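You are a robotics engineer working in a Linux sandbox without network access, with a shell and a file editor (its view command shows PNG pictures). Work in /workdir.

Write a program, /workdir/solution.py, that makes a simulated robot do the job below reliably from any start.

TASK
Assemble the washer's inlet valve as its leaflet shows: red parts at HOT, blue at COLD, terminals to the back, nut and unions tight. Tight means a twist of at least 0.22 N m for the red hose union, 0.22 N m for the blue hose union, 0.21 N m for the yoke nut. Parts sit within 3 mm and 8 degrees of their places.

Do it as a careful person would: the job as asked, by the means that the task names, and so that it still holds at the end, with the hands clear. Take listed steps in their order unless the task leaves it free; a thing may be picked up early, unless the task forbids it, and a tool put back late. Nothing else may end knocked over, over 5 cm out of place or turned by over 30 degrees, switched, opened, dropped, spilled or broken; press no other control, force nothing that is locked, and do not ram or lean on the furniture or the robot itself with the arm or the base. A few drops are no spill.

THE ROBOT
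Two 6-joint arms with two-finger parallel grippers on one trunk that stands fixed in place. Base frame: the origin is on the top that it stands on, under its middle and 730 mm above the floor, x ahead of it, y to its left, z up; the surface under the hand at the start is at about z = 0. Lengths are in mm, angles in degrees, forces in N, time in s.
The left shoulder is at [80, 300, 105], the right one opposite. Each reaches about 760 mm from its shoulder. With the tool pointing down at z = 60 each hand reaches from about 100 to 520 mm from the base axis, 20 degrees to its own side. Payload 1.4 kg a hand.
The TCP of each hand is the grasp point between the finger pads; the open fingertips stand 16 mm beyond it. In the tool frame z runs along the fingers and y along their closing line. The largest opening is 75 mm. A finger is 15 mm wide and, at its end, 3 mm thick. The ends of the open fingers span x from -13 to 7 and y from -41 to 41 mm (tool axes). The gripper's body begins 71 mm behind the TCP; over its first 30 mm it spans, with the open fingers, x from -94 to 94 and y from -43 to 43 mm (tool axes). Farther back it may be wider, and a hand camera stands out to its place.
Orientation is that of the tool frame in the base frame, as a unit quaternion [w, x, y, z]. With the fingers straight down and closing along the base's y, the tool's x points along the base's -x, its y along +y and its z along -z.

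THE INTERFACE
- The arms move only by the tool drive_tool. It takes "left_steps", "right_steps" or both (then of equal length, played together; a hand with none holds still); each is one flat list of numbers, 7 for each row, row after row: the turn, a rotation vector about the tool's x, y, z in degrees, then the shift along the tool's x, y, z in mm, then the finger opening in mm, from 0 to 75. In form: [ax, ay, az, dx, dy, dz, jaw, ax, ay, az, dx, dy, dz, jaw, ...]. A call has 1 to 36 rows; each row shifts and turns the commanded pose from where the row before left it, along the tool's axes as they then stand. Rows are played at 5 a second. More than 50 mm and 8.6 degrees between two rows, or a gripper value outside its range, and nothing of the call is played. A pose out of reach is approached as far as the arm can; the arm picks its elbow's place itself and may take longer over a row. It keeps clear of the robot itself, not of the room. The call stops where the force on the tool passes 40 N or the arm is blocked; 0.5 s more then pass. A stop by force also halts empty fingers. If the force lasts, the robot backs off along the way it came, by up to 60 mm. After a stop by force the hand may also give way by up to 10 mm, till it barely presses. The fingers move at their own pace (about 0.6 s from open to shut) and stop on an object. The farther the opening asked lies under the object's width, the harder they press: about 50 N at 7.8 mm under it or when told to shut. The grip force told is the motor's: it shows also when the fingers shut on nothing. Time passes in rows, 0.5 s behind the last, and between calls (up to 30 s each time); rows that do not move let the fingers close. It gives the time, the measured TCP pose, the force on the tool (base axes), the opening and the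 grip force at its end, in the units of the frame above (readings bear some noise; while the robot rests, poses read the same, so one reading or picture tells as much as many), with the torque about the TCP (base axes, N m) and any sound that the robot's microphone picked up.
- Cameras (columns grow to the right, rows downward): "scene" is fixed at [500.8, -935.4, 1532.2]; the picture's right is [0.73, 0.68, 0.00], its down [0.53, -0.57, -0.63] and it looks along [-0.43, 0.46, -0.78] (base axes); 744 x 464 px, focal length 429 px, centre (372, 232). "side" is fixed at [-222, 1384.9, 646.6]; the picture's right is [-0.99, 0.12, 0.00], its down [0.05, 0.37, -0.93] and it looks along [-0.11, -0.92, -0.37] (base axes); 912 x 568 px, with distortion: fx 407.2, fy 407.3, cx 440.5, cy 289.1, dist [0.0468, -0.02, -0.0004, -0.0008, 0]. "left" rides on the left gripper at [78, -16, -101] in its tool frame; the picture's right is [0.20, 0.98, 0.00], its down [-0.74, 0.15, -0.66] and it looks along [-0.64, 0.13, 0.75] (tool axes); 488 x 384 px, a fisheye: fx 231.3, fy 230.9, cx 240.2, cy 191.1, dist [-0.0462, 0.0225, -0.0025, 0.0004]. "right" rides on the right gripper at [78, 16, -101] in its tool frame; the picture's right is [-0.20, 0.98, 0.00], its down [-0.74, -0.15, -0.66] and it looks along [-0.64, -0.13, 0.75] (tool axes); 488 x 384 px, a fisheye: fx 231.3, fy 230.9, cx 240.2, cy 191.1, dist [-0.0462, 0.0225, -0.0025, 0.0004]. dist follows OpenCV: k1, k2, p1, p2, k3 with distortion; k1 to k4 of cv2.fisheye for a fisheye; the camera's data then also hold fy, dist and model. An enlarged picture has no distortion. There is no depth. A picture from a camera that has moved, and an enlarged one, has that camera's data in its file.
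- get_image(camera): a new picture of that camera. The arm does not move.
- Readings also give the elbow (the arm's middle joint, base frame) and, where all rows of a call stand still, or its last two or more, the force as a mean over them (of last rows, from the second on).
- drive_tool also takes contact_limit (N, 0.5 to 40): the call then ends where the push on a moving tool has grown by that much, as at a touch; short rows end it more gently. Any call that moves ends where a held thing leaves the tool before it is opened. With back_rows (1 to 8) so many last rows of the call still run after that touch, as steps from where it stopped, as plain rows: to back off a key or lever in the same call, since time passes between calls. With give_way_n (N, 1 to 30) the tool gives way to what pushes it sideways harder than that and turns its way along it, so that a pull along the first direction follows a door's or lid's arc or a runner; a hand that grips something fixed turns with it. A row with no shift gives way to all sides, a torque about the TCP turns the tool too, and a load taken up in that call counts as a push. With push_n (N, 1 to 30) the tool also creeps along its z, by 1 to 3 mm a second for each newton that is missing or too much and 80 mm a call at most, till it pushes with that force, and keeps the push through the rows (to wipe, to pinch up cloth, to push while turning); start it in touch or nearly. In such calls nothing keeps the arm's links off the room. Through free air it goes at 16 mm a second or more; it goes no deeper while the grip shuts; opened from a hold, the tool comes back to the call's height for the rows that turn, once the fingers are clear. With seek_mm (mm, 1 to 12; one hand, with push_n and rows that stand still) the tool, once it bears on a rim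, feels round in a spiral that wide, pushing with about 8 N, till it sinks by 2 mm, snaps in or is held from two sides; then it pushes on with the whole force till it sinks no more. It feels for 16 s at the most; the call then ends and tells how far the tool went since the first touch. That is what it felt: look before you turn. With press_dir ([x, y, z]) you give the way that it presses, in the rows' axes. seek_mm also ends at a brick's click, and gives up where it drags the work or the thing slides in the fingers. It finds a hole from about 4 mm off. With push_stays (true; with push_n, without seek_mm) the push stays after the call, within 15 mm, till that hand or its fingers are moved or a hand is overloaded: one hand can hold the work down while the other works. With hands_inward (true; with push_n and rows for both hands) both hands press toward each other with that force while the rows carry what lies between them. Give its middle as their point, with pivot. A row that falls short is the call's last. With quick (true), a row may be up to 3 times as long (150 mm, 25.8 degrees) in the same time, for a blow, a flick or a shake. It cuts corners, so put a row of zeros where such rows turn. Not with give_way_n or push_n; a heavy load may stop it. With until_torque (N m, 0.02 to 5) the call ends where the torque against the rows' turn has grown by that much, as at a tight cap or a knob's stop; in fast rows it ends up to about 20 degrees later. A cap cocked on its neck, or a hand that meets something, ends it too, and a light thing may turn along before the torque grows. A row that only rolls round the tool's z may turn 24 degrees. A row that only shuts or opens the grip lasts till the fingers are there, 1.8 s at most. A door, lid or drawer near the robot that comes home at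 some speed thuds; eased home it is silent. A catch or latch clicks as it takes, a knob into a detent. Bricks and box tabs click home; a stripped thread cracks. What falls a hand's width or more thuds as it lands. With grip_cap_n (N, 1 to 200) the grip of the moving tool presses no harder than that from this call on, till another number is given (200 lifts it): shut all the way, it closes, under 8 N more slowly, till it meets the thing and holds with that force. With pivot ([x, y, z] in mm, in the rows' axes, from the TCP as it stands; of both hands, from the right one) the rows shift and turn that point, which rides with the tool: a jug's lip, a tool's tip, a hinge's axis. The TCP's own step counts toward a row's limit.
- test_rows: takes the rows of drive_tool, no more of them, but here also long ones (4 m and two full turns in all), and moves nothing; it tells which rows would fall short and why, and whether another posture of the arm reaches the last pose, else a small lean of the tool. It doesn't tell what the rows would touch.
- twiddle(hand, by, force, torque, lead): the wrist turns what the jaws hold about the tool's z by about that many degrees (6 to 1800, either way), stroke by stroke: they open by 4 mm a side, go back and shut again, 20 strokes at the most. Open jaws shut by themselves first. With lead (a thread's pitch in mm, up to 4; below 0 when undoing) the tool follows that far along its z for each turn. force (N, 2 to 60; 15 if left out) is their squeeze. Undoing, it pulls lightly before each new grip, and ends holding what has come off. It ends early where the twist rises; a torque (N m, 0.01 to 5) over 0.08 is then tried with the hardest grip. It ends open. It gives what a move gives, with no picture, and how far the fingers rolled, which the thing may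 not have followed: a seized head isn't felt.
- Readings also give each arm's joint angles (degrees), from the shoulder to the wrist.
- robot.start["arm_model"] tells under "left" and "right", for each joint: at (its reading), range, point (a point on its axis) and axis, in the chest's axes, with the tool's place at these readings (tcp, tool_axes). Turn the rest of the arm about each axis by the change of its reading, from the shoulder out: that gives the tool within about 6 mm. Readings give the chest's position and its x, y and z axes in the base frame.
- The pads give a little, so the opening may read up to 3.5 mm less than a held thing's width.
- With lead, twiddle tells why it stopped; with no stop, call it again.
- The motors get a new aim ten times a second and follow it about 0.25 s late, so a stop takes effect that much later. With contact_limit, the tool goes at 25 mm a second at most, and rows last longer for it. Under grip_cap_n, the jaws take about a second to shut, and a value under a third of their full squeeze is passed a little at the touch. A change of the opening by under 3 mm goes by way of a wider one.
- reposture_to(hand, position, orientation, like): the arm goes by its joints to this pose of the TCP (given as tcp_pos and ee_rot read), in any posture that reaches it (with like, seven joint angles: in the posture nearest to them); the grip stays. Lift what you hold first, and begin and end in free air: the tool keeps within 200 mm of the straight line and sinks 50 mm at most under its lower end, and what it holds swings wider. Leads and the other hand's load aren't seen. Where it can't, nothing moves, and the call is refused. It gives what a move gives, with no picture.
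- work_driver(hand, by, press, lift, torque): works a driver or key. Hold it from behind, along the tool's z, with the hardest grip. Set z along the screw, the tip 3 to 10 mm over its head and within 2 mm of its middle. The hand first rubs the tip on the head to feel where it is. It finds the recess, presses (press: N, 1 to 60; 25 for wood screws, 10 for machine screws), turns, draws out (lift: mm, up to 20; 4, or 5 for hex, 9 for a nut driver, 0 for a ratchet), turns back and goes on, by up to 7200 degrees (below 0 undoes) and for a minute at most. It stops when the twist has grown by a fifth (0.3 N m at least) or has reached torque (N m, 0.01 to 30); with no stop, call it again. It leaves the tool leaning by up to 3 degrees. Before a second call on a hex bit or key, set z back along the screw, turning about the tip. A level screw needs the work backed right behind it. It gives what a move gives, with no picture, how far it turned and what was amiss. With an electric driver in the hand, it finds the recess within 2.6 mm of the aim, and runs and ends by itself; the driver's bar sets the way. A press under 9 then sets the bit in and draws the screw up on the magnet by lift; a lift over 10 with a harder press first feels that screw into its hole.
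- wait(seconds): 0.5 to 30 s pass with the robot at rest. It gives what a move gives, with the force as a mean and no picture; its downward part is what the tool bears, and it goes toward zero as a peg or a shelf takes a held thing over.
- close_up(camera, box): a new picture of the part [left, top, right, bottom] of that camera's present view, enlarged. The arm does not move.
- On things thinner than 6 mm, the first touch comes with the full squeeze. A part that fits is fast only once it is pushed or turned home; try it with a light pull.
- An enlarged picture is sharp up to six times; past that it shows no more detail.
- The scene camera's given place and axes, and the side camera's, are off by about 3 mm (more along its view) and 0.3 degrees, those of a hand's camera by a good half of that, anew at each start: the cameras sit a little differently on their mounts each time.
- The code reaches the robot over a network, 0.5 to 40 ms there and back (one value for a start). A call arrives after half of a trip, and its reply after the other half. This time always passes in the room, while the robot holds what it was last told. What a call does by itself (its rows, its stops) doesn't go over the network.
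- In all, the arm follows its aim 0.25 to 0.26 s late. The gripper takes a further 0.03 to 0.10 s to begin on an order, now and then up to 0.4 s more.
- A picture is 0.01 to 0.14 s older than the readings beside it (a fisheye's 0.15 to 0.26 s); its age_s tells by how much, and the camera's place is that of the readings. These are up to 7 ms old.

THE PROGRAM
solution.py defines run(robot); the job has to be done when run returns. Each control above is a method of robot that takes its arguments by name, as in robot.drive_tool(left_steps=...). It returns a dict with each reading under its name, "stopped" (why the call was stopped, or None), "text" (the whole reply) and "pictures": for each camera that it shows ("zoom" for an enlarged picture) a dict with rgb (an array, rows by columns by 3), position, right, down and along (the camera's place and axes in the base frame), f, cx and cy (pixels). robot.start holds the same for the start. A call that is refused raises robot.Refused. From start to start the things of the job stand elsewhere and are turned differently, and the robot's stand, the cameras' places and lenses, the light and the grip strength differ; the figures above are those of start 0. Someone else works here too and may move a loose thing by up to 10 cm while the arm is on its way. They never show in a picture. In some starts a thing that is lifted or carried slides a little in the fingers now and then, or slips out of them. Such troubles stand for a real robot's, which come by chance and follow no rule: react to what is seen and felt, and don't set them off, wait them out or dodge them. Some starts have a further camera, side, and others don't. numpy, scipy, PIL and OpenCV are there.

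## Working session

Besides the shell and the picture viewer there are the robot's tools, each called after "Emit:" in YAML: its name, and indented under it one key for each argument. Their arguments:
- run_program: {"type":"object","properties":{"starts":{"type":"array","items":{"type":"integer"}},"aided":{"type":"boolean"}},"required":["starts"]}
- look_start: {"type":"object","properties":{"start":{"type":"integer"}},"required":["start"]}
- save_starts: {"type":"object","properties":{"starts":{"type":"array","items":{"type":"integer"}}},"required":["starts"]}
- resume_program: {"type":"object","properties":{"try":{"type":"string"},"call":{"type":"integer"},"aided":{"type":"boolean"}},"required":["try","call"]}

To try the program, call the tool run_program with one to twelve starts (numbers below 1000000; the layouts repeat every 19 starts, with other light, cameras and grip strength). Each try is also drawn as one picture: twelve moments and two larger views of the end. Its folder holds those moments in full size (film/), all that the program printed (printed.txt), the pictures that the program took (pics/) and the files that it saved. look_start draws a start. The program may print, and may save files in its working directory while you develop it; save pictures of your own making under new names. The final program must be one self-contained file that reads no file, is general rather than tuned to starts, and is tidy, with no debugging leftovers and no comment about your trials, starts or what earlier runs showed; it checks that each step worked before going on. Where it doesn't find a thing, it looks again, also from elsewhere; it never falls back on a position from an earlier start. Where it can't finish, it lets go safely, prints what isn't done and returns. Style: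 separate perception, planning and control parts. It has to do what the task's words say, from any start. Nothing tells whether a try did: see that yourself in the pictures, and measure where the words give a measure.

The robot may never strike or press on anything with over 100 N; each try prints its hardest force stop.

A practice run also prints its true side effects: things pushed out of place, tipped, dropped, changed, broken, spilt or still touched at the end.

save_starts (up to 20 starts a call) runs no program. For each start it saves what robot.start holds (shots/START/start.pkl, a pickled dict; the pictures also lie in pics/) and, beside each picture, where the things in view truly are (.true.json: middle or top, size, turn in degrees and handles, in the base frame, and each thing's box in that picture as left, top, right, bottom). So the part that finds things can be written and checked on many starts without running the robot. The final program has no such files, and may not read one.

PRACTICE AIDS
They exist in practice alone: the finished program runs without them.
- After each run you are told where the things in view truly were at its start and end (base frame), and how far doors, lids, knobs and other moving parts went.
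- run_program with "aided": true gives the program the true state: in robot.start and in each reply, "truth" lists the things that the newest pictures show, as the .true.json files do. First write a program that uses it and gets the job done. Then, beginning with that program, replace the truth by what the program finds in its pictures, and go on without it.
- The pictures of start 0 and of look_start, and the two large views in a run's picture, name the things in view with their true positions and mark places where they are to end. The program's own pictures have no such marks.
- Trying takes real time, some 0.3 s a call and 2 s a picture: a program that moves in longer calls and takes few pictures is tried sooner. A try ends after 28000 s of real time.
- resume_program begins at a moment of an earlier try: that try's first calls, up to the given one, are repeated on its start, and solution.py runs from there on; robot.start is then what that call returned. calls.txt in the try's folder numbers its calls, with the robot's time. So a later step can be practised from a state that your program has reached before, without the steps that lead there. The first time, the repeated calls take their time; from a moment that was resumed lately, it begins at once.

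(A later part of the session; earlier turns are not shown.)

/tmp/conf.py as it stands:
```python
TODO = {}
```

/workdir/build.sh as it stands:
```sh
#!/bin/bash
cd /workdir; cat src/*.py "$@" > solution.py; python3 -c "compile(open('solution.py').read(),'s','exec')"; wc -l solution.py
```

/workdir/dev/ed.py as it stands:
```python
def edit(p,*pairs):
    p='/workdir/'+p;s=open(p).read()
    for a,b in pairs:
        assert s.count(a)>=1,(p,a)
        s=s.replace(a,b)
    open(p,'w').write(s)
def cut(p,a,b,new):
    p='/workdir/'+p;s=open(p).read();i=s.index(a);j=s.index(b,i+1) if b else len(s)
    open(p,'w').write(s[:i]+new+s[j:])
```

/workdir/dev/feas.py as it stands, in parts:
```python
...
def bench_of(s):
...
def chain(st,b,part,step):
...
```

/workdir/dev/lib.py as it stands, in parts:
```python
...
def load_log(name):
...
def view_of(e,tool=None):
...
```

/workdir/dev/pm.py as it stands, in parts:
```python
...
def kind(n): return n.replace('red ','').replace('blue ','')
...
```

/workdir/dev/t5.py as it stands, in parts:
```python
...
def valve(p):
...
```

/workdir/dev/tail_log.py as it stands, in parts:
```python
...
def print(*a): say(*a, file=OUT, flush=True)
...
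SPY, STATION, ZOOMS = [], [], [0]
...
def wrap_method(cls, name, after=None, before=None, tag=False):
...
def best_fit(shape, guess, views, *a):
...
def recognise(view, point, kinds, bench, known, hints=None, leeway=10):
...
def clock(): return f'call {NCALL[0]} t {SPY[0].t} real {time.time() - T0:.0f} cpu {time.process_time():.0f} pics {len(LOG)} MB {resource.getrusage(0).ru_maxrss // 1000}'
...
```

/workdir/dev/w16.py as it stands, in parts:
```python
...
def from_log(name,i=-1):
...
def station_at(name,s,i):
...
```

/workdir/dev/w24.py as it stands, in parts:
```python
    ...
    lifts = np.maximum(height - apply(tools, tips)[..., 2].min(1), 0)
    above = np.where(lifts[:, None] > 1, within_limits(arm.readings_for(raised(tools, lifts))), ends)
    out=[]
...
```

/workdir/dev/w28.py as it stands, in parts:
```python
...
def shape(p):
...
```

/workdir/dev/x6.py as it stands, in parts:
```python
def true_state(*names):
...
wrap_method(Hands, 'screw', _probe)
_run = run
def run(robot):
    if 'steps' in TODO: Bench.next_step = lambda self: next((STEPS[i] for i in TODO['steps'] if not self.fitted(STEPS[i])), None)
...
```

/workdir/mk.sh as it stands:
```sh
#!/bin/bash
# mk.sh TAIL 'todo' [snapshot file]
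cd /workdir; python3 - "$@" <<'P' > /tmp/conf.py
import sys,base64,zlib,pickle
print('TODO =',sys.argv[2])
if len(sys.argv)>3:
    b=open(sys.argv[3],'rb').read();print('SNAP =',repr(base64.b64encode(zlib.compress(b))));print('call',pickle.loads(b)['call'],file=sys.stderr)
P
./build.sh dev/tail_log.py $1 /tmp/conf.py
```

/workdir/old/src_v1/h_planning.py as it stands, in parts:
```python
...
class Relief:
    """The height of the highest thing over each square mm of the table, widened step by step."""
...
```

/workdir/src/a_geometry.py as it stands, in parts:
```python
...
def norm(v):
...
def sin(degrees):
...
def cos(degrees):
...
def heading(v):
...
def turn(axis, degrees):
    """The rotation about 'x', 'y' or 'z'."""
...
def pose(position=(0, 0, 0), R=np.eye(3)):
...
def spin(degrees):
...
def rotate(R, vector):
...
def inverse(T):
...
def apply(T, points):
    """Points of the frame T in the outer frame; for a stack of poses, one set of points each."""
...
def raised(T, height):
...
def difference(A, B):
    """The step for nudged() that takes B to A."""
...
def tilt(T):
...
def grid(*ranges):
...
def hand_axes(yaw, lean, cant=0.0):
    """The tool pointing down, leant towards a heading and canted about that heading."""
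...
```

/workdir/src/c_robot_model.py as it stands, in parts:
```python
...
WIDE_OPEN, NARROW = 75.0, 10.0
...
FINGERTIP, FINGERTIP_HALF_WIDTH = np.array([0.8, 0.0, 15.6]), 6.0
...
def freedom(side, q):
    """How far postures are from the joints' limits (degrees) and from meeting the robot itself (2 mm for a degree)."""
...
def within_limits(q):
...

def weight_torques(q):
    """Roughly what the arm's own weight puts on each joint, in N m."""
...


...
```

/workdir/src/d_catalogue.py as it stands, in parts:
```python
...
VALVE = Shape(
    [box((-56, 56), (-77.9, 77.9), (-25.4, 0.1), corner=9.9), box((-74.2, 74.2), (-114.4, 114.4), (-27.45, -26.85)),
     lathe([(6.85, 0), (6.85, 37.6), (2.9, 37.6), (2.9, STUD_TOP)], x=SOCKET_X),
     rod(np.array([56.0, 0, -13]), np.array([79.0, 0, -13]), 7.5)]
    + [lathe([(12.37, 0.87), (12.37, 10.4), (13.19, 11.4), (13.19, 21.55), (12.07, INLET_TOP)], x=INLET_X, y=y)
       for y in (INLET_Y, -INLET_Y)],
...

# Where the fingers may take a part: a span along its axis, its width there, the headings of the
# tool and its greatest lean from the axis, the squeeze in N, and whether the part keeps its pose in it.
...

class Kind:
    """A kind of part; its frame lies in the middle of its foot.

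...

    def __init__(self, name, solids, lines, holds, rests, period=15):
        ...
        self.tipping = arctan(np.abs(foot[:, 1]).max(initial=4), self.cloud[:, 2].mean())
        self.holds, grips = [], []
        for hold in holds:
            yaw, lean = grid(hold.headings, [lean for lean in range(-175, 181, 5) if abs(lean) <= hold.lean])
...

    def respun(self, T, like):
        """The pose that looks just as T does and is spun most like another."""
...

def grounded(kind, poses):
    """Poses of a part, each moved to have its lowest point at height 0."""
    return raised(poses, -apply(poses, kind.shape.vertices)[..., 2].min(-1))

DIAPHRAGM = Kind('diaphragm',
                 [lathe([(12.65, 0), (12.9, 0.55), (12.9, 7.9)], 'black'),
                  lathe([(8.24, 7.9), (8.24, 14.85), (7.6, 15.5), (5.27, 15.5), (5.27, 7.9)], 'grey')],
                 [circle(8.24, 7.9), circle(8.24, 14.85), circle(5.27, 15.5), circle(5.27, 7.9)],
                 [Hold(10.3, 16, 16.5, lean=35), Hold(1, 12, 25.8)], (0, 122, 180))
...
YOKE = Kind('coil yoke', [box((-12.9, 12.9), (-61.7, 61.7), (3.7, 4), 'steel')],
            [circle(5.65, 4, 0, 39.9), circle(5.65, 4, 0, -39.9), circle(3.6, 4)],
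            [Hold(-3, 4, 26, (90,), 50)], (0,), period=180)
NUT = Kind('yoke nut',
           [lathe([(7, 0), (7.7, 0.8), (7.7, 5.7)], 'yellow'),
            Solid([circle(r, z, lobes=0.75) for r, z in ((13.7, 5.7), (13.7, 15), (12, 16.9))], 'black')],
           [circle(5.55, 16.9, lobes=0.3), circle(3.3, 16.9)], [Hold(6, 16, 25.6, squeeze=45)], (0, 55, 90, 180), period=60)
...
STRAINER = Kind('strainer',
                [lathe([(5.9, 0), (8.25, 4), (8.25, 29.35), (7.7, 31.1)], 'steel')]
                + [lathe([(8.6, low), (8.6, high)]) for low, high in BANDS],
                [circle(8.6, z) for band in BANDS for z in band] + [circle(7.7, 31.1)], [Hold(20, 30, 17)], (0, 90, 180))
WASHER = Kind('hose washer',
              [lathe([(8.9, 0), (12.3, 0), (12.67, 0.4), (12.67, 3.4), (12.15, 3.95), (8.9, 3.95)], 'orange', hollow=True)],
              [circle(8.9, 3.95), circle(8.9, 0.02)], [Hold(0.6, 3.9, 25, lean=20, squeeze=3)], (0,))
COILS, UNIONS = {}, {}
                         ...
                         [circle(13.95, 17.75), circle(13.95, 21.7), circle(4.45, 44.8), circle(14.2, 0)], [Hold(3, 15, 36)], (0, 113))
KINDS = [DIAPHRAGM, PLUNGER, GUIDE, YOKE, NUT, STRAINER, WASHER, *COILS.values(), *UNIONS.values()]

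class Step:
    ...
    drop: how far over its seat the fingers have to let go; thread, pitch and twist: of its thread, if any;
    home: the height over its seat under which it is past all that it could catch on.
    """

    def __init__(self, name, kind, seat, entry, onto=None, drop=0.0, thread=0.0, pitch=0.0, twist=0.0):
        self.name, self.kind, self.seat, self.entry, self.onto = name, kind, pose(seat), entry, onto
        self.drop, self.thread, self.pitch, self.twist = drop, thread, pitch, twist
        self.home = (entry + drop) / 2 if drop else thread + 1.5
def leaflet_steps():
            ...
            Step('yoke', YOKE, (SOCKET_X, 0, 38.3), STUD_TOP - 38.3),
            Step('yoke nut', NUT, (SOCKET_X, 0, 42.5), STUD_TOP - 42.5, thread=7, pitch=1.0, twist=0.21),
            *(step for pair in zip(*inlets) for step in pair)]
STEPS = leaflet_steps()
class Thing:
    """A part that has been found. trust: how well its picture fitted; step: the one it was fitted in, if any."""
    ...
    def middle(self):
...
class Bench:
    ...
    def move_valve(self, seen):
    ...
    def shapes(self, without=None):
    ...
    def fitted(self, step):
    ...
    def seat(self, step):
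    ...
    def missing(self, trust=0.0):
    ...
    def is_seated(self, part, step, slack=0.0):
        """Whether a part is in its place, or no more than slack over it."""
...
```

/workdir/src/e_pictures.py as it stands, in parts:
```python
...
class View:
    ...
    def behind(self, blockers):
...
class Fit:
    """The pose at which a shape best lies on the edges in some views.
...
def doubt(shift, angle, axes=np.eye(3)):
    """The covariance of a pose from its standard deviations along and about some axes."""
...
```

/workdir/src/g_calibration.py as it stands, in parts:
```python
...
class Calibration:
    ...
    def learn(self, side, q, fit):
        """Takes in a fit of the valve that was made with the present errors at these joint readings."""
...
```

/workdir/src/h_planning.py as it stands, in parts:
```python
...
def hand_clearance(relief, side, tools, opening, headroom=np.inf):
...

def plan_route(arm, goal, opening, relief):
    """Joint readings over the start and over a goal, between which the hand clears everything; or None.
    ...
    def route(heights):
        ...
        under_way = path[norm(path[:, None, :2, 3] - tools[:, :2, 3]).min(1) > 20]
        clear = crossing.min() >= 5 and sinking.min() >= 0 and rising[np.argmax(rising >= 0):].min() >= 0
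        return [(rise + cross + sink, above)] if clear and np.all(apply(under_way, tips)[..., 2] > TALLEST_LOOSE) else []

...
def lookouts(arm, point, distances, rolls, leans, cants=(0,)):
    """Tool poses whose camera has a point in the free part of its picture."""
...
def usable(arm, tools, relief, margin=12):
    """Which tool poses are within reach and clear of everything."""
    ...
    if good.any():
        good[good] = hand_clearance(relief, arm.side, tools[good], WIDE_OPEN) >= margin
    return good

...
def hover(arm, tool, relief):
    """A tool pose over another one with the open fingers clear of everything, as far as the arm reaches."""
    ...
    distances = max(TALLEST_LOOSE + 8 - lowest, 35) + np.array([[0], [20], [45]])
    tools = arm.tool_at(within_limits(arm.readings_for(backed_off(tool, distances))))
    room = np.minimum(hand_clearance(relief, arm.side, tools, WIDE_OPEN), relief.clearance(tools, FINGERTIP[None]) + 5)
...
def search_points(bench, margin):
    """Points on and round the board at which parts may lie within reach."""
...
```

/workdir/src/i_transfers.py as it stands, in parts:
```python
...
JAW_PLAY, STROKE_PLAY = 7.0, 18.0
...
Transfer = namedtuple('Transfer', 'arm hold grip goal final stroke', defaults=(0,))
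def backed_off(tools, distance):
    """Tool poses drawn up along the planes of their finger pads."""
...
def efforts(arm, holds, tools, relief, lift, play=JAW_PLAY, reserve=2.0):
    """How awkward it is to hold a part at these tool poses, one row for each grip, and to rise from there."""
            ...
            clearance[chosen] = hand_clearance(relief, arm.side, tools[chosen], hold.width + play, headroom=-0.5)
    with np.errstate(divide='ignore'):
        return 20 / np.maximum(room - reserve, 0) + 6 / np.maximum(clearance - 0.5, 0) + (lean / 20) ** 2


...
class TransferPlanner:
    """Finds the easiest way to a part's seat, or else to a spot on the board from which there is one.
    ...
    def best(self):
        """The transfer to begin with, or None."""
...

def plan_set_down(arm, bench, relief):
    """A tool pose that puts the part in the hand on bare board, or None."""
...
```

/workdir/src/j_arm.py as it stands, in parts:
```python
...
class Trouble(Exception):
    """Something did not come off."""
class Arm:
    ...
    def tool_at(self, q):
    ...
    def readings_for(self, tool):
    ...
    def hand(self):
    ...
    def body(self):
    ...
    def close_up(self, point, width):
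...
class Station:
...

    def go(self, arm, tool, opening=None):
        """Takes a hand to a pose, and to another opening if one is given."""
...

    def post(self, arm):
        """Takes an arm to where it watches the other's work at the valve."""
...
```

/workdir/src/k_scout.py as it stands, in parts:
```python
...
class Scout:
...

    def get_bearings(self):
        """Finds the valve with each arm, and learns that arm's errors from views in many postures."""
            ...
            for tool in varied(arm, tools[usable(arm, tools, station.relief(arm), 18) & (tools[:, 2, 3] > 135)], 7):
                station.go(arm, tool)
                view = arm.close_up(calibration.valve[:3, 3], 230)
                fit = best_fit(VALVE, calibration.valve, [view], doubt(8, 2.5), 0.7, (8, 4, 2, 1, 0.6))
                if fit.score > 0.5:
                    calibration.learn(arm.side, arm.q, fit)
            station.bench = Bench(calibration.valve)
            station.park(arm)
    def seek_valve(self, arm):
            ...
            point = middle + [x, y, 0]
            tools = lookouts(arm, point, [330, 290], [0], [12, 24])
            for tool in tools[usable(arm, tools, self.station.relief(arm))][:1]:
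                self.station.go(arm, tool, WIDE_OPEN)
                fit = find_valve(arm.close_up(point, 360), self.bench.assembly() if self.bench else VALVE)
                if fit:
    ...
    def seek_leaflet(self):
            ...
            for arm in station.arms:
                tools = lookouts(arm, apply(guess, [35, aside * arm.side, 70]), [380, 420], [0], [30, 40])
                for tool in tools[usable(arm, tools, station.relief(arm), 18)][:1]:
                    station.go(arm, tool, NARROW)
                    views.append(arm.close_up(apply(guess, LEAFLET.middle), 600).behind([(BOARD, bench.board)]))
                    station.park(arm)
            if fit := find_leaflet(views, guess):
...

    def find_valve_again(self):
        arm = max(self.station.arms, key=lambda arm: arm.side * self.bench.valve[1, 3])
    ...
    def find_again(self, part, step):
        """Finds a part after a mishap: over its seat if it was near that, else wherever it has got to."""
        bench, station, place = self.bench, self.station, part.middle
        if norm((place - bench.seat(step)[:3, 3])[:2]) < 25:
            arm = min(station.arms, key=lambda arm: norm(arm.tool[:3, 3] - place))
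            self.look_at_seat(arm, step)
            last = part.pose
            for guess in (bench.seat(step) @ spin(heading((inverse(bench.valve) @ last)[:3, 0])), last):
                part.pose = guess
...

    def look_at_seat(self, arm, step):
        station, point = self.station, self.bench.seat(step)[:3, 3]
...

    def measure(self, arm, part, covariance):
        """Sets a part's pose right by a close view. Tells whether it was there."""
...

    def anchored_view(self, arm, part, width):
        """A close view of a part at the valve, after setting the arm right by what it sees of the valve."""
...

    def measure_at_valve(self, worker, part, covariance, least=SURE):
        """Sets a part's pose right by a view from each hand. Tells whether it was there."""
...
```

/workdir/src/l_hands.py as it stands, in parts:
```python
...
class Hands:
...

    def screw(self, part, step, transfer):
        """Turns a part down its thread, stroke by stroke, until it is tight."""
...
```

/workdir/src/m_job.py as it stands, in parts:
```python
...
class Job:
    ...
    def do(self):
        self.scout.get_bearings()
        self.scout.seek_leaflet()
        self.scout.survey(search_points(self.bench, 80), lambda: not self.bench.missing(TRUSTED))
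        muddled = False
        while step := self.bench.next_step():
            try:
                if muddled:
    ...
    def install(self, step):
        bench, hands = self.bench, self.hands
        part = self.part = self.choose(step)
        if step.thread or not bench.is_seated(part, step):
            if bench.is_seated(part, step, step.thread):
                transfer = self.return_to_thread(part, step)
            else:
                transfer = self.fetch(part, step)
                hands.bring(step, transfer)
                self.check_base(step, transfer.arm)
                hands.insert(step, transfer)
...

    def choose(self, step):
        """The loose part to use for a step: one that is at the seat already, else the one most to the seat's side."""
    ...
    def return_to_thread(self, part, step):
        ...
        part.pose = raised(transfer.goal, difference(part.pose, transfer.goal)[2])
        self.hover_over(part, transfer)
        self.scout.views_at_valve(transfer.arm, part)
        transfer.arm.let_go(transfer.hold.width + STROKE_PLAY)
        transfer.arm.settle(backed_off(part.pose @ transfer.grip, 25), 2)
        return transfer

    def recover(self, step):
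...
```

```bash
cd /workdir/dev && export OMP_NUM_THREADS=1 OPENBLAS_NUM_THREADS=1; cp -r ../src /tmp/src_038; python3 - <<'E'
from ed import *
# ---- catalogue
cut('src/d_catalogue.py',"# Where the fingers may take a part","class Kind:",'''# Where the fingers may take a part: a span along its axis, its width there, the headings of the tool and its greatest
# lean from the axis, the squeeze in N, whether the part keeps its pose in it, and what counts against the hold.
Hold = namedtuple('Hold', 'low high width headings lean squeeze exact drawback', defaults=((0,), 180, 30, True, 0))


def grips_for(holds):
    """The tool's poses in a part's frame that some holds allow, and the hold of each."""
    grips, owners = [], []
    for hold in holds:
        yaw, lean = grid(hold.headings, [lean for lean in range(-175, 181, 5) if abs(lean) <= hold.lean])
        slack = (hold.high - hold.low) / 2 - FINGERTIP_HALF_WIDTH * np.abs(sin(lean))
        z = (hold.low + hold.high) / 2 - slack * np.clip(2 * cos(lean), -1, 1)
        tips = rotate(turn('z', yaw), np.c_[3.5 * sin(lean), 0 * z, z])
        grips += list(pose(tips, hand_axes(yaw, lean)) @ pose(-FINGERTIP))
        owners += [hold] * len(z)
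    return np.array(grips), owners


''')
cut('src/d_catalogue.py',"        self.holds, grips = [], []\n","    def respun","        self.grips, self.holds = grips_for(holds)\n\n")
edit('src/d_catalogue.py',
 ("    return raised(poses, -apply(poses, kind.shape.vertices)[..., 2].min(-1))","    return raised(poses, -apply(poses, np.vstack([kind.shape.vertices, [0, 0, 0]]))[..., 2].min(-1))"),
 ("[Hold(-3, 4, 26, (90,), 50)], (0,), period=180)","[Hold(-3, 4, 26, (90,), 50), Hold(0.6, 4, 26, (90,), 30, drawback=3)], (0,), period=180)"),
 ("KINDS = [DIAPHRAGM","COIL_UNDER_YOKE = Hold(26, 33, 38, (90, 270), 35, squeeze=10)\nKINDS = [DIAPHRAGM"),
 ("""    home: the height over its seat under which it is past all that it could catch on.
""","""    clamps: the steps whose parts can no longer be turned after it;
    home: the height over its seat under which it is past all that it could catch on.
"""),
 ("thread=0.0, pitch=0.0, twist=0.0):","thread=0.0, pitch=0.0, twist=0.0, clamps=()):"),
 ("self.drop, self.thread, self.pitch, self.twist = drop, thread, pitch, twist","self.drop, self.thread, self.pitch, self.twist, self.clamps = drop, thread, pitch, twist, clamps"),
 ("thread=7, pitch=1.0, twist=0.21),","thread=7, pitch=1.0, twist=0.21,\n                 clamps=[stack[-1] for stack in sockets]),"))
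# ---- robot model
edit('src/c_robot_model.py',("def weight_torques(q):",'''def drawn_in(q):
    """Postures within the limits; where the elbow would be too straight, the tool keeps its slope."""
    bent = within_limits(q)[..., 2:3] - q[..., 2:3]
    return within_limits(q + np.maximum(bent, 0) * [0, -0.5, 1, -0.5, 0, 0])


def weight_torques(q):'''))
# ---- planning
edit('src/h_planning.py',
 ("within_limits(arm.readings_for(raised(tools, lifts)))","drawn_in(arm.readings_for(raised(tools, lifts)))"),
 ("within_limits(arm.readings_for(backed_off(tool, distances)))","drawn_in(arm.readings_for(backed_off(tool, distances)))"),
 ("""        clear = crossing.min() >= 5 and sinking.min() >= 0 and rising[np.argmax(rising >= 0):].min() >= 0
""","""        clear = comes_clear(rising, 0) and comes_clear(crossing, 5) and sinking.min() >= 0
"""),
 ("def plan_route(arm",'''def comes_clear(room, margin):
    """Whether the room along a path never falls short of a margin, unless it does at first and grows from there."""
    return room[-1] >= margin and np.all(room >= np.minimum(np.maximum.accumulate(room), margin))


def plan_route(arm'''),
 ("        good[good] = hand_clearance(relief, arm.side, tools[good], WIDE_OPEN) >= margin\n",
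  "        good[good] = np.min([hand_clearance(relief, arm.side, tools[good], width) for width in (NARROW, WIDE_OPEN)], 0) >= margin\n"))
edit('src/h_planning.py',("comes_clear(rising, 0) and comes_clear(crossing, 5) and sinking.min() >= 0","comes_clear(rising, 0) and comes_clear(crossing, 5) and min(crossing.min(), sinking.min()) >= 0"))
edit('src/i_transfers.py',
 ("""    with np.errstate(divide='ignore'):
        return 20 / np.maximum(room - reserve, 0) + 6 / np.maximum(clearance - 0.5, 0) + (lean / 20) ** 2
""","""    drawbacks = np.array([[hold.drawback] for hold in holds])
    with np.errstate(divide='ignore'):
        return 20 / np.maximum(room - reserve, 0) + 6 / np.maximum(clearance - 0.5, 0) + (lean / 20) ** 2 + drawbacks
"""),
 ("def plan_set_down(",'''def plan_squaring(arms, bench, coil):
    """The easiest transfer that turns a coil under the yoke back to its heading, or None."""
    (grips, holds), seat = grips_for([COIL_UNDER_YOKE]), bench.seat(coil.step)
    tools, relief = np.array([coil.pose, seat]) @ grips[:, None], Relief(bench.shapes())
    costs = np.array([efforts(arm, holds, tools, relief, 30).max(1) for arm in arms])
    arm, grip = np.unravel_index(costs.argmin(), costs.shape)
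    return Transfer(arms[arm], holds[grip], grips[grip], seat, True) if np.isfinite(costs.min()) else None


def plan_set_down('''))
# ---- station
cut('src/j_arm.py',"    def go(self, arm","    def post(",'''    def reach(self, arm, tool, opening=None):
        """Takes a hand to a pose, and to another opening if one is given. Tells whether there was a clear way."""
        goal, opening = arm.readings_for(tool), arm.jaw if opening is None else opening
        above = plan_route(arm, goal, opening, self.relief(arm)) if freedom(arm.side, goal) > -1 else None
        if above is None:
            return False
        if self.watcher is arm:
            self.watcher = None
        stops = [*above, goal]
        if opening != arm.jaw:
            arm.travel([stops.pop(0)])
            arm.jaw = opening
        arm.travel(stops)
        return True

    def go(self, arm, tool, opening=None):
        if not self.reach(arm, tool, opening):
            raise Trouble('there is no clear way')

    def park(self, arm):
        q = self.PARKED * [arm.side, 1, 1, 1, 1, 1]
        if norm(arm.q - q) > 8 and not self.reach(arm, arm.tool_at(q)):
            arm.rise(30)
            self.go(arm, arm.tool_at(q))

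''')
# ---- scout
edit('src/k_scout.py',
 ("""                station.go(arm, tool)
                view = arm.close_up(calibration.valve[:3, 3], 230)
                fit = best_fit(VALVE, calibration.valve, [view], doubt(8, 2.5), 0.7, (8, 4, 2, 1, 0.6))
                if fit.score > 0.5:
                    calibration.learn(arm.side, arm.q, fit)
""","""                if station.reach(arm, tool):
                    view = arm.close_up(calibration.valve[:3, 3], 230)
                    fit = best_fit(VALVE, calibration.valve, [view], doubt(8, 2.5), 0.7, (8, 4, 2, 1, 0.6))
                    if fit.score > 0.5:
                        calibration.learn(arm.side, arm.q, fit)
"""),
 ("""            tools = lookouts(arm, point, [330, 290], [0], [12, 24])
            for tool in tools[usable(arm, tools, self.station.relief(arm))][:1]:
                self.station.go(arm, tool, WIDE_OPEN)
                fit""","""            if self.look_from(arm, lookouts(arm, point, [330, 290], [0], [12, 24]), WIDE_OPEN):
                fit"""),
 ("""                tools = lookouts(arm, apply(guess, [35, aside * arm.side, 70]), [380, 420], [0], [30, 40])
                for tool in tools[usable(arm, tools, station.relief(arm), 18)][:1]:
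                    station.go(arm, tool, NARROW)
""","""                tools = lookouts(arm, apply(guess, [35, aside * arm.side, 70]), [380, 420], [0], [30, 40])
                if self.look_from(arm, tools, NARROW, margin=18):
"""),
 ("    def get_bearings(self):",'''    def look_from(self, arm, tools, opening, margin=12):
        """Takes a hand to the first of some poses that it can get to. Tells whether there was one."""
        tools = tools[usable(arm, tools, self.station.relief(arm), margin)]
        return any(self.station.reach(arm, tool, opening) for tool in tools[:4])

    def get_bearings(self):'''),
 ("""                station.go(arm, tool, NARROW)
                self.look_round(arm, points, worth, own)
""","""                if station.reach(arm, tool, NARROW):
                    self.look_round(arm, points, worth, own)
"""),
 ("    def find_valve_again(self):",'''    def take_stock(self):
        self.seek_leaflet()
        self.survey(search_points(self.bench, 80), lambda: not self.bench.missing(TRUSTED))

    def find_valve_again(self):'''),
 ("""        bench, station, place = self.bench, self.station, part.middle
""","""        bench, place = self.bench, part.middle
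"""),
 ("""            arm = min(station.arms, key=lambda arm: norm(arm.tool[:3, 3] - place))
            self.look_at_seat(arm, step)
            last = part.pose
""","""            arm, last = self.look_at_seat(step), part.pose
"""))
cut('src/k_scout.py',"    def look_at_seat(","    def measure(",'''    def look_at_seat(self, step):
        """Has both hands look at a seat, the nearer one from close by. Gives that one's arm."""
        station, point = self.station, self.bench.seat(step)[:3, 3]
        arm = min(station.arms, key=lambda arm: norm(arm.tool[:3, 3] - point))
        station.post(station.other(arm))
        tools = lookouts(arm, point, [220, 250], [-70, -35, 0, 35, 70], [0, 12, 25])
        tools = tools[np.argsort(norm(arm.readings_for(tools) - arm.q))]
        if not self.look_from(arm, tools[arm.sees(tools, point[None], WIDE_OPEN)[:, 0]], WIDE_OPEN):
            raise Trouble('there is no place to look at its seat from')
        return arm

''')
cut('src/k_scout.py',"    def anchored_view(","    def measure_at_valve(",'''    def in_the_way(self, part):
        """The arms, and what they hold apart from this part."""
        arms = self.station.arms
        loads = [(arm.load.kind.shape, arm.tool @ arm.load_pose) for arm in arms if arm.load not in (None, part)]
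        return [piece for arm in arms for piece in arm.body()] + loads

    def anchored_view(self, arm, part, width):
        """A close view of a part at the valve, after setting the arm right by what it sees of the valve."""
        bench, reaches = self.bench, (3, 1.5, 0.8, 0.5)
        assembly, blockers = bench.assembly(part), self.in_the_way(part) + [(part.kind.shape, part.pose)]
        view = arm.close_up(part.middle, max(width, part.kind.shape.radius * 2.4))
        views = [view.behind(blockers)]
        fit = Fit(assembly, bench.valve, views, doubt(1.5, 0.3), reaches)
        if fit.score < 0.4:
            views.append(arm.close_up(part.middle, 2 * width).behind(blockers))
            fit = Fit(assembly, bench.valve, views, doubt(1.5, 0.3), reaches)
        if fit.score < 0.5:
            wider = best_fit(assembly, bench.valve, views, doubt((6, 6, 1.5), (0.3, 0.3, 3)), 1, reaches)
            fit = wider if wider.score > max(fit.score + 0.05, SURE) else fit
        if fit.score < 0.28:
            self.valve_astray = True
            raise Trouble('the valve is not where it was')
        off = difference(fit.pose, bench.valve)
        if self.station.watcher is arm and (norm(off[:2]) > 1.5 or abs(off[5]) > 0.8):
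            bench.move_valve(fit.pose)
        correction = bench.valve @ inverse(fit.pose)
        arm.correction, view.camera = correction @ arm.correction, correction @ view.camera
        return view

    def views_at_valve(self, worker, part):
        """A close view of a part at the valve from each hand."""
        station, watcher = self.station, self.station.other(worker)
        station.post(watcher)
        views = [self.anchored_view(watcher, part, 150), self.anchored_view(worker, part, 110)][::-1]
        station.watcher = watcher
        for view in views:
            view.blockers = self.in_the_way(part)
        return views

''')
# ---- hands
edit('src/l_hands.py',("    def screw(self, part",'''    def turn_back(self, coil, transfer):
        """Turns a coil that stands between the open fingers to its proper heading."""
        arm = transfer.arm
        arm.settle(coil.pose @ transfer.grip, 1.0, contact_limit=12)
        arm.squeeze(transfer.hold.squeeze)
        if abs(arm.opening - transfer.hold.width) > 3.5:
            raise Trouble(f'the grip on the {coil.kind.name} failed')
        arm.swivel(transfer.goal, difference(transfer.goal, coil.pose)[5], sweep=3, rest=2)
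        coil.pose = transfer.goal

    def screw(self, part'''))
# ---- job
cut('src/m_job.py',"        self.scout.seek_leaflet()\n","        while step","        muddled, surveyed = False, False\n")
edit('src/m_job.py',
 ("""                muddled = False
                self.install(step)
""","""                if not surveyed:
                    self.scout.take_stock()
                muddled, surveyed = False, True
                self.install(step)
"""),
 ("""        part = self.part = self.choose(step)
        if step.thread or not bench.is_seated(part, step):
            if bench.is_seated(part, step, step.thread):
""","""        part = self.choose(step)
        begun = bench.is_seated(part, step, step.thread)
        if step.clamps and not begun:
            self.square_up(step)
        self.part = part
        if step.thread or not begun:
            if begun:
"""),
 ("    def choose(self, step):",'''    def square_up(self, step):
        """Before a step clamps the coils, turns back any that the yoke has dragged round."""
        arm = self.scout.look_at_seat(step)
        for coil in map(self.bench.fitted, step.clamps):
            for allowed in (3, 3, 4, 5):
                if abs(self.skew(arm, coil)) < allowed:
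                    break
                transfer = plan_squaring(self.station.arms, self.bench, coil)
                if transfer is None:
                    raise Trouble(f'there is no way to turn the {coil.kind.name} back')
                arm = transfer.arm
                self.come_over(coil, transfer)
                self.hands.turn_back(coil, transfer)
                self.hands.withdraw(coil.step, transfer)
            else:
                raise Trouble(f'the {coil.kind.name} does not stay square')

    def skew(self, arm, coil):
        """Looks at a fitted coil, and tells how far it is turned from its heading."""
        if not self.scout.measure_at_valve(arm, coil, doubt(0.5, (0.5, 0.5, 6))):
            raise Trouble(f'the {coil.kind.name} is not to be seen in its place')
        return difference(coil.pose, self.bench.seat(coil.step))[5]

    def choose(self, step):'''),
 ("""        self.hover_over(part, transfer)
        self.scout.views_at_valve(transfer.arm, part)
        transfer.arm.let_go(transfer.hold.width + STROKE_PLAY)
        transfer.arm.settle(backed_off(part.pose @ transfer.grip, 25), 2)
        return transfer
""","""        self.come_over(part, transfer)
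        return transfer

    def come_over(self, part, transfer):
        \"\"\"Brings the open fingers close over a part that is on the valve.\"\"\"
        self.hover_over(part, transfer)
        self.scout.views_at_valve(transfer.arm, part)
        transfer.arm.let_go(transfer.hold.width + STROKE_PLAY)
        transfer.arm.settle(backed_off(part.pose @ transfer.grip, 25), 2)
"""))
E
cd /workdir; ./build.sh; cd dev; python3 lint.py; python3 w24.py | head -0; cat > w30.py <<'E'
from w16 import *
st=station_at('038_start45',7,50);
e=load_log('038_start45')['log'][44];st=station_at('038_start45',7,44);arm=st.arms[0]
print(plan_route(arm,st.PARKED,10,st.relief(arm)))
for s in range(19):
    stn=Station(Kin(s));b=stn.bench=bench_of(s)
    b.things=[t for t in b.things if t.kind in (NUT,STRAINER,WASHER,*UNIONS.values())]
    for step in STEPS[:9]:
        t=Thing(step.kind,b.seat(step),1);t.step=step;b.things.append(t)
    out=[]
    for step in STEPS[6:8]:
        for a in (-14,6,14):
            c=b.fitted(step);c.pose=b.seat(step)@spin(a);tr=plan_squaring(stn.arms,b,c)
            if tr is None: out.append('NONE')
            else:
                tool=c.pose@tr.grip;rel=Relief(b.shapes());h=hover(tr.arm,tool,rel)
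                out.append(f"{tr.arm.name[0]}{180-tilt(tool):.0f}/f{freedom(tr.arm.side,tr.arm.readings_for(tool)):.0f}/c{hand_clearance(rel,tr.arm.side,tool[None],56,-.5)[0]:.0f}/h{hand_clearance(rel,tr.arm.side,h[None],75)[0]:.0f}")
            c.pose=b.seat(step)
    print(s,b.valve[:2,3],out)
E
python3 w30.py
```

```text
2288 solution.py
undefined set()
unused ['_', 'run']
attrs []
[[-39.92  45.13  30.    86.    -1.7   43.99]
 [ 25.   -20.   105.    70.     0.     0.  ]]
0 [419.   19.5] ['NONE', 'l25/f24/c5/h18', 'NONE', 'NONE', 'r30/f20/c5/h18', 'NONE']
1 [419.  119.5] ['NONE', 'l15/f14/c5/h18', 'NONE', 'NONE', 'l25/f24/c5/h18', 'NONE']
2 [419.   19.5] ['NONE', 'l25/f24/c5/h18', 'NONE', 'NONE', 'r30/f20/c5/h18', 'NONE']
3 [419.  -80.5] ['NONE', 'r25/f16/c5/h18', 'NONE', 'NONE', 'r15/f17/c5/h18', 'NONE']
4 [419.  -80.5] ['NONE', 'r25/f16/c5/h18', 'NONE', 'NONE', 'r15/f17/c5/h18', 'NONE']
5 [369.   69.5] ['NONE', 'l15/f22/c5/h18', 'NONE', 'NONE', 'l20/f25/c5/h18', 'NONE']
6 [419.  -80.5] ['NONE', 'r25/f16/c5/h18', 'NONE', 'NONE', 'r15/f17/c5/h18', 'NONE']
7 [419.   19.5] ['NONE', 'l25/f24/c5/h18', 'NONE', 'NONE', 'r30/f20/c5/h18', 'NONE']
8 [419.   19.5] ['NONE', 'l25/f24/c5/h18', 'NONE', 'NONE', 'r30/f20/c5/h18', 'NONE']
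9 [419.   19.5] ['NONE', 'l25/f24/c5/h18', 'NONE', 'NONE', 'r30/f20/c5/h18', 'NONE']
10 [369.  -30.5] ['NONE', 'l20/f24/c5/h18', 'NONE', 'NONE', 'r20/f21/c5/h18', 'NONE']
11 [419.   19.5] ['NONE', 'l25/f24/c5/h18', 'NONE', 'NONE', 'r30/f20/c5/h18', 'NONE']
12 [369.   19.5] ['NONE', 'l20/f26/c5/h18', 'NONE', 'NONE', 'r20/f20/c5/h18', 'NONE']
13 [419.  -80.5] ['NONE', 'r25/f16/c5/h18', 'NONE', 'NONE', 'r15/f17/c5/h18', 'NONE']
14 [419.   69.5] ['NONE', 'l15/f6/c5/h18', 'NONE', 'NONE', 'l30/f29/c5/h18', 'NONE']
15 [419.   19.5] ['NONE', 'l25/f24/c5/h18', 'NONE', 'NONE', 'r30/f20/c5/h18', 'NONE']
16 [419.   19.5] ['NONE', 'l25/f24/c5/h18', 'NONE', 'NONE', 'r30/f20/c5/h18', 'NONE']
17 [419.  -30.5] ['NONE', 'l30/f29/c5/h18', 'NONE', 'NONE', 'r25/f17/c5/h18', 'NONE']
18 [419.  -80.5] ['NONE', 'r25/f16/c5/h18', 'NONE', 'NONE', 'r15/f17/c5/h18', 'NONE']Exception ignored on flushing sys.stdout:
BrokenPipeError: [Errno 32] Broken pipe
```

```bash
cd /workdir/dev && export OMP_NUM_THREADS=1 OPENBLAS_NUM_THREADS=1; python3 - <<'E'
from ed import *
edit('src/i_transfers.py',("@ grips[:, None], Relief(bench.shapes())","@ grips[:, None], Relief(bench.shapes(without=coil))"))
edit('src/m_job.py',("doubt(0.5, (0.5, 0.5, 6))):","doubt(0.5, (0.5, 0.5, 8))):"))
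E
python3 w30.py | cut -c1-200 | sed -n '3,8p;13p;17p'; cat > w31.py <<'E'
from w16 import *
# the yoke's level, as recognised from every survey / confirm picture that showed it
for name in sorted(os.listdir('../runs')):
    if not name.startswith(('038','036')): continue
    L=load_log(name)['log'];out=[]
    for i,e in enumerate(L):
        if e.get('found') and e['found'][0]=='coil yoke' and e['tag']=='examine':
            b=from_log(name,i);b.things=[t for t in b.things if t.kind is not YOKE];v=view_of(e)
            f=recognise(v,e['args'][0],[YOKE],b,[(t.kind.shape,t.pose) for t in b.things])
            out.append((round(e['found'][1][2,3]),f and (round(f.pose[2,3]),round(float(f.trust),2))))
    print(name,out)
# a yoke lying flat on the board
for s in (0,1,3,5):
    st=Station(Kin(s));b=st.bench=bench_of(s);y=[t for t in b.things if t.kind is YOKE][0]
    b.things=[t for t in b.things if t.kind in (YOKE,NUT,STRAINER,WASHER,*UNIONS.values())]
    for step in STEPS[:8]:
        t=Thing(step.kind,b.seat(step),1);t.step=step;b.things.append(t)
    out=[(TransferPlanner(st.arms,b,y,STEPS[8],0,None).best().hold.drawback,chain(st,b,y,STEPS[8]))]
    for a in (0,30,60,90,120,150):
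        y.pose=b.board@pose([-135,-30,-36],turn('z',a));out.append(chain(st,b,y,STEPS[8]))
    print(s,out)
E
python3 w31.py
```

```text
0 [419.   19.5] ['r35/f34/c5/h18', 'l25/f24/c5/h18', 'l25/f28/c5/h18', 'r30/f34/c5/h18', 'l30/f27/c5/h18', 'l30/f32/c5/h18']
1 [419.  119.5] ['l15/f12/c5/h18', 'l15/f14/c5/h18', 'l20/f23/c5/h18', 'l25/f15/c5/h18', 'l25/f24/c5/h18', 'l25/f29/c5/h18']
2 [419.   19.5] ['r35/f34/c5/h18', 'l25/f24/c5/h18', 'l25/f28/c5/h18', 'r30/f34/c5/h18', 'l30/f27/c5/h18', 'l30/f32/c5/h18']
3 [419.  -80.5] ['r25/f28/c5/h18', 'r30/f20/c5/h18', 'l35/f39/c5/h18', 'r25/f28/c5/h18', 'r20/f19/c5/h18', 'r25/f14/c5/h18']
4 [419.  -80.5] ['r25/f28/c5/h18', 'r30/f20/c5/h18', 'l35/f39/c5/h18', 'r25/f28/c5/h18', 'r20/f19/c5/h18', 'r25/f14/c5/h18']
5 [369.   69.5] ['l15/f19/c5/h18', 'l20/f26/c5/h18', 'l15/f24/c5/h18', 'r25/f31/c5/h18', 'l20/f25/c5/h18', 'l20/f28/c5/h18']
10 [369.  -30.5] ['r20/f25/c5/h18', 'l20/f24/c5/h18', 'l20/f27/c5/h18', 'r15/f23/c5/h18', 'r20/f21/c5/h18', 'l30/f37/c5/h18']
14 [419.   69.5] ['l15/f13/c5/h18', 'l25/f24/c5/h18', 'l25/f29/c5/h18', 'r35/f40/c5/h18', 'l30/f29/c5/h18', 'l30/f34/c5/h18']
036_start20 [(19, (21, 0.95))]
036_start25 [(19, (20, 0.92))]
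036_start27 [(17, (16, 0.81))]
036_start28 [(13, None), (20, (20, 0.94))]
036_start30 [(18, (19, 0.69))]
036_start32 [(20, (20, 0.92))]
038_start38 [(16, (16, 0.83))]
038_start41 [(18, (17, 0.85))]
038_start42 [(17, (16, 0.82))]
038_start45 [(18, (19, 0.91))]
038_start48 [(21, (21, 0.87))]
038_start49 [(19, (21, 0.94))]
038_start50 [(19, (20, 0.9))]
038_start52 [(19, (21, 0.85))]
038_start53 [(21, (21, 0.92)), (13, (14, 0.72)), (20, (20, 0.81))]
038_start54 [(20, (21, 0.9))]
038_start55 [(16, (19, 0.81))]
038_start56 [(19, (20, 0.93))]
0 [(0, 'l30>30F'), 'NONE', 'NONE', 'NONE', 'NONE', 'l30>30F', 'NONE']
1 [(0, 'l15>15F'), 'l10>10F', 'l25>25F', 'l25>25F', 'l25>25F', 'l15>15F', 'l15>15F']
3 [(0, 'r25>25F'), 'r15>15F', 'r15>15F', 'r15>15F', 'r25>25F', 'r25>25F', 'r25>25F']
5 [(0, 'l20>20F'), 'NONE', 'NONE', 'r0>0t0 l20>20F', 'NONE', 'NONE', 'NONE']
```

```bash
cd /workdir/dev && export OMP_NUM_THREADS=1 OPENBLAS_NUM_THREADS=1; cat > w32.py <<'E'
from w16 import *
for s in (0,5,7):
    st=Station(Kin(s));b=st.bench=bench_of(s);y=[t for t in b.things if t.kind is YOKE][0]
    b.things=[t for t in b.things if t.kind in (YOKE,NUT,STRAINER,WASHER,*UNIONS.values())]
    print([(t.kind.name,apply(inverse(b.board),t.middle)[:2].round()) for t in b.things if abs(t.middle[1]-b.board[1,3])<130])
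    b.things=[y]
    for step in STEPS[:8]:
        t=Thing(step.kind,b.seat(step),1);t.step=step;b.things.append(t)
    for xy in ((-140,-30),(-110,20),(-90,140)):
      out=[]
      for a in (0,45,90,135):
        y.pose=b.board@pose([*xy,-36],turn('z',a));out.append(chain(st,b,y,STEPS[8]))
      print(s,xy,out)
E
python3 w32.py
```

```text
[('coil yoke', array([-140.,   76.])), ('yoke nut', array([-144.,  -36.]))]
0 (-140, -30) ['l30>30F', 'l30>30F', 'l30>30F', 'r30>30F']
0 (-110, 20) ['l30>30F', 'l30>30F', 'l30>30F', 'l30>30F']
0 (-90, 140) ['l30>30F', 'l30>30F', 'l30>30F', 'l30>30F']
[('strainer', array([-196.,   30.])), ('coil yoke', array([-140.,   76.])), ('yoke nut', array([-125.,  -40.]))]
5 (-140, -30) ['l20>20F', 'l15>15F', 'l15>15F', 'l15>15F']
5 (-110, 20) ['l20>20F', 'l15>15F', 'l15>15F', 'l15>15F']
5 (-90, 140) ['l20>20F', 'l15>15F', 'l15>15F', 'l20>20F']
[('coil yoke', array([-140.,   76.])), ('yoke nut', array([-226.,  -92.]))]
7 (-140, -30) ['l30>30F', 'l30>30F', 'l30>30F', 'r30>30F']
7 (-110, 20) ['l30>30F', 'l30>30F', 'l30>30F', 'l30>30F']
7 (-90, 140) ['l30>30F', 'l30>30F', 'l30>30F', 'l30>30F']
```

```bash
cd /workdir && python3 - <<'E'
import sys;sys.path.insert(0,'dev')
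from ed import *
edit('dev/x6.py',("_run = run\n",'''wrap_method(Job, 'skew', lambda job, r, _, arm, coil: (print('   skew', coil.kind.name, round(r, 1), clock()), true_state(coil.kind.name)))
def _disturb(job, step):
    if not TODO.pop('skew', 0): return
    arm = job.scout.look_at_seat(step)
    coil = job.bench.fitted(step.clamps[int(SPY[0].t * 10) % 2]); job.skew(arm, coil)
    tr = plan_squaring(job.station.arms, job.bench, coil); job.come_over(coil, tr)
    job.hands.turn_back(coil, tr._replace(goal=tr.goal @ spin([12, -12, 7, -18][int(SPY[0].t * 10) % 4]))); job.hands.withdraw(coil.step, tr); coil.pose = tr.goal
wrap_method(Job, 'square_up', None, _disturb, tag=True)
wrap_method(Station, 'reach', lambda s, r, _, arm, tool, *a: r or print('   NO ROUTE', arm.name, arm.q.round(), arm.readings_for(tool).round(), clock()))
_run = run
'''))
E
./mk.sh dev/x6.py "{'skew':1}"
```

```text
2404 solution.py
```

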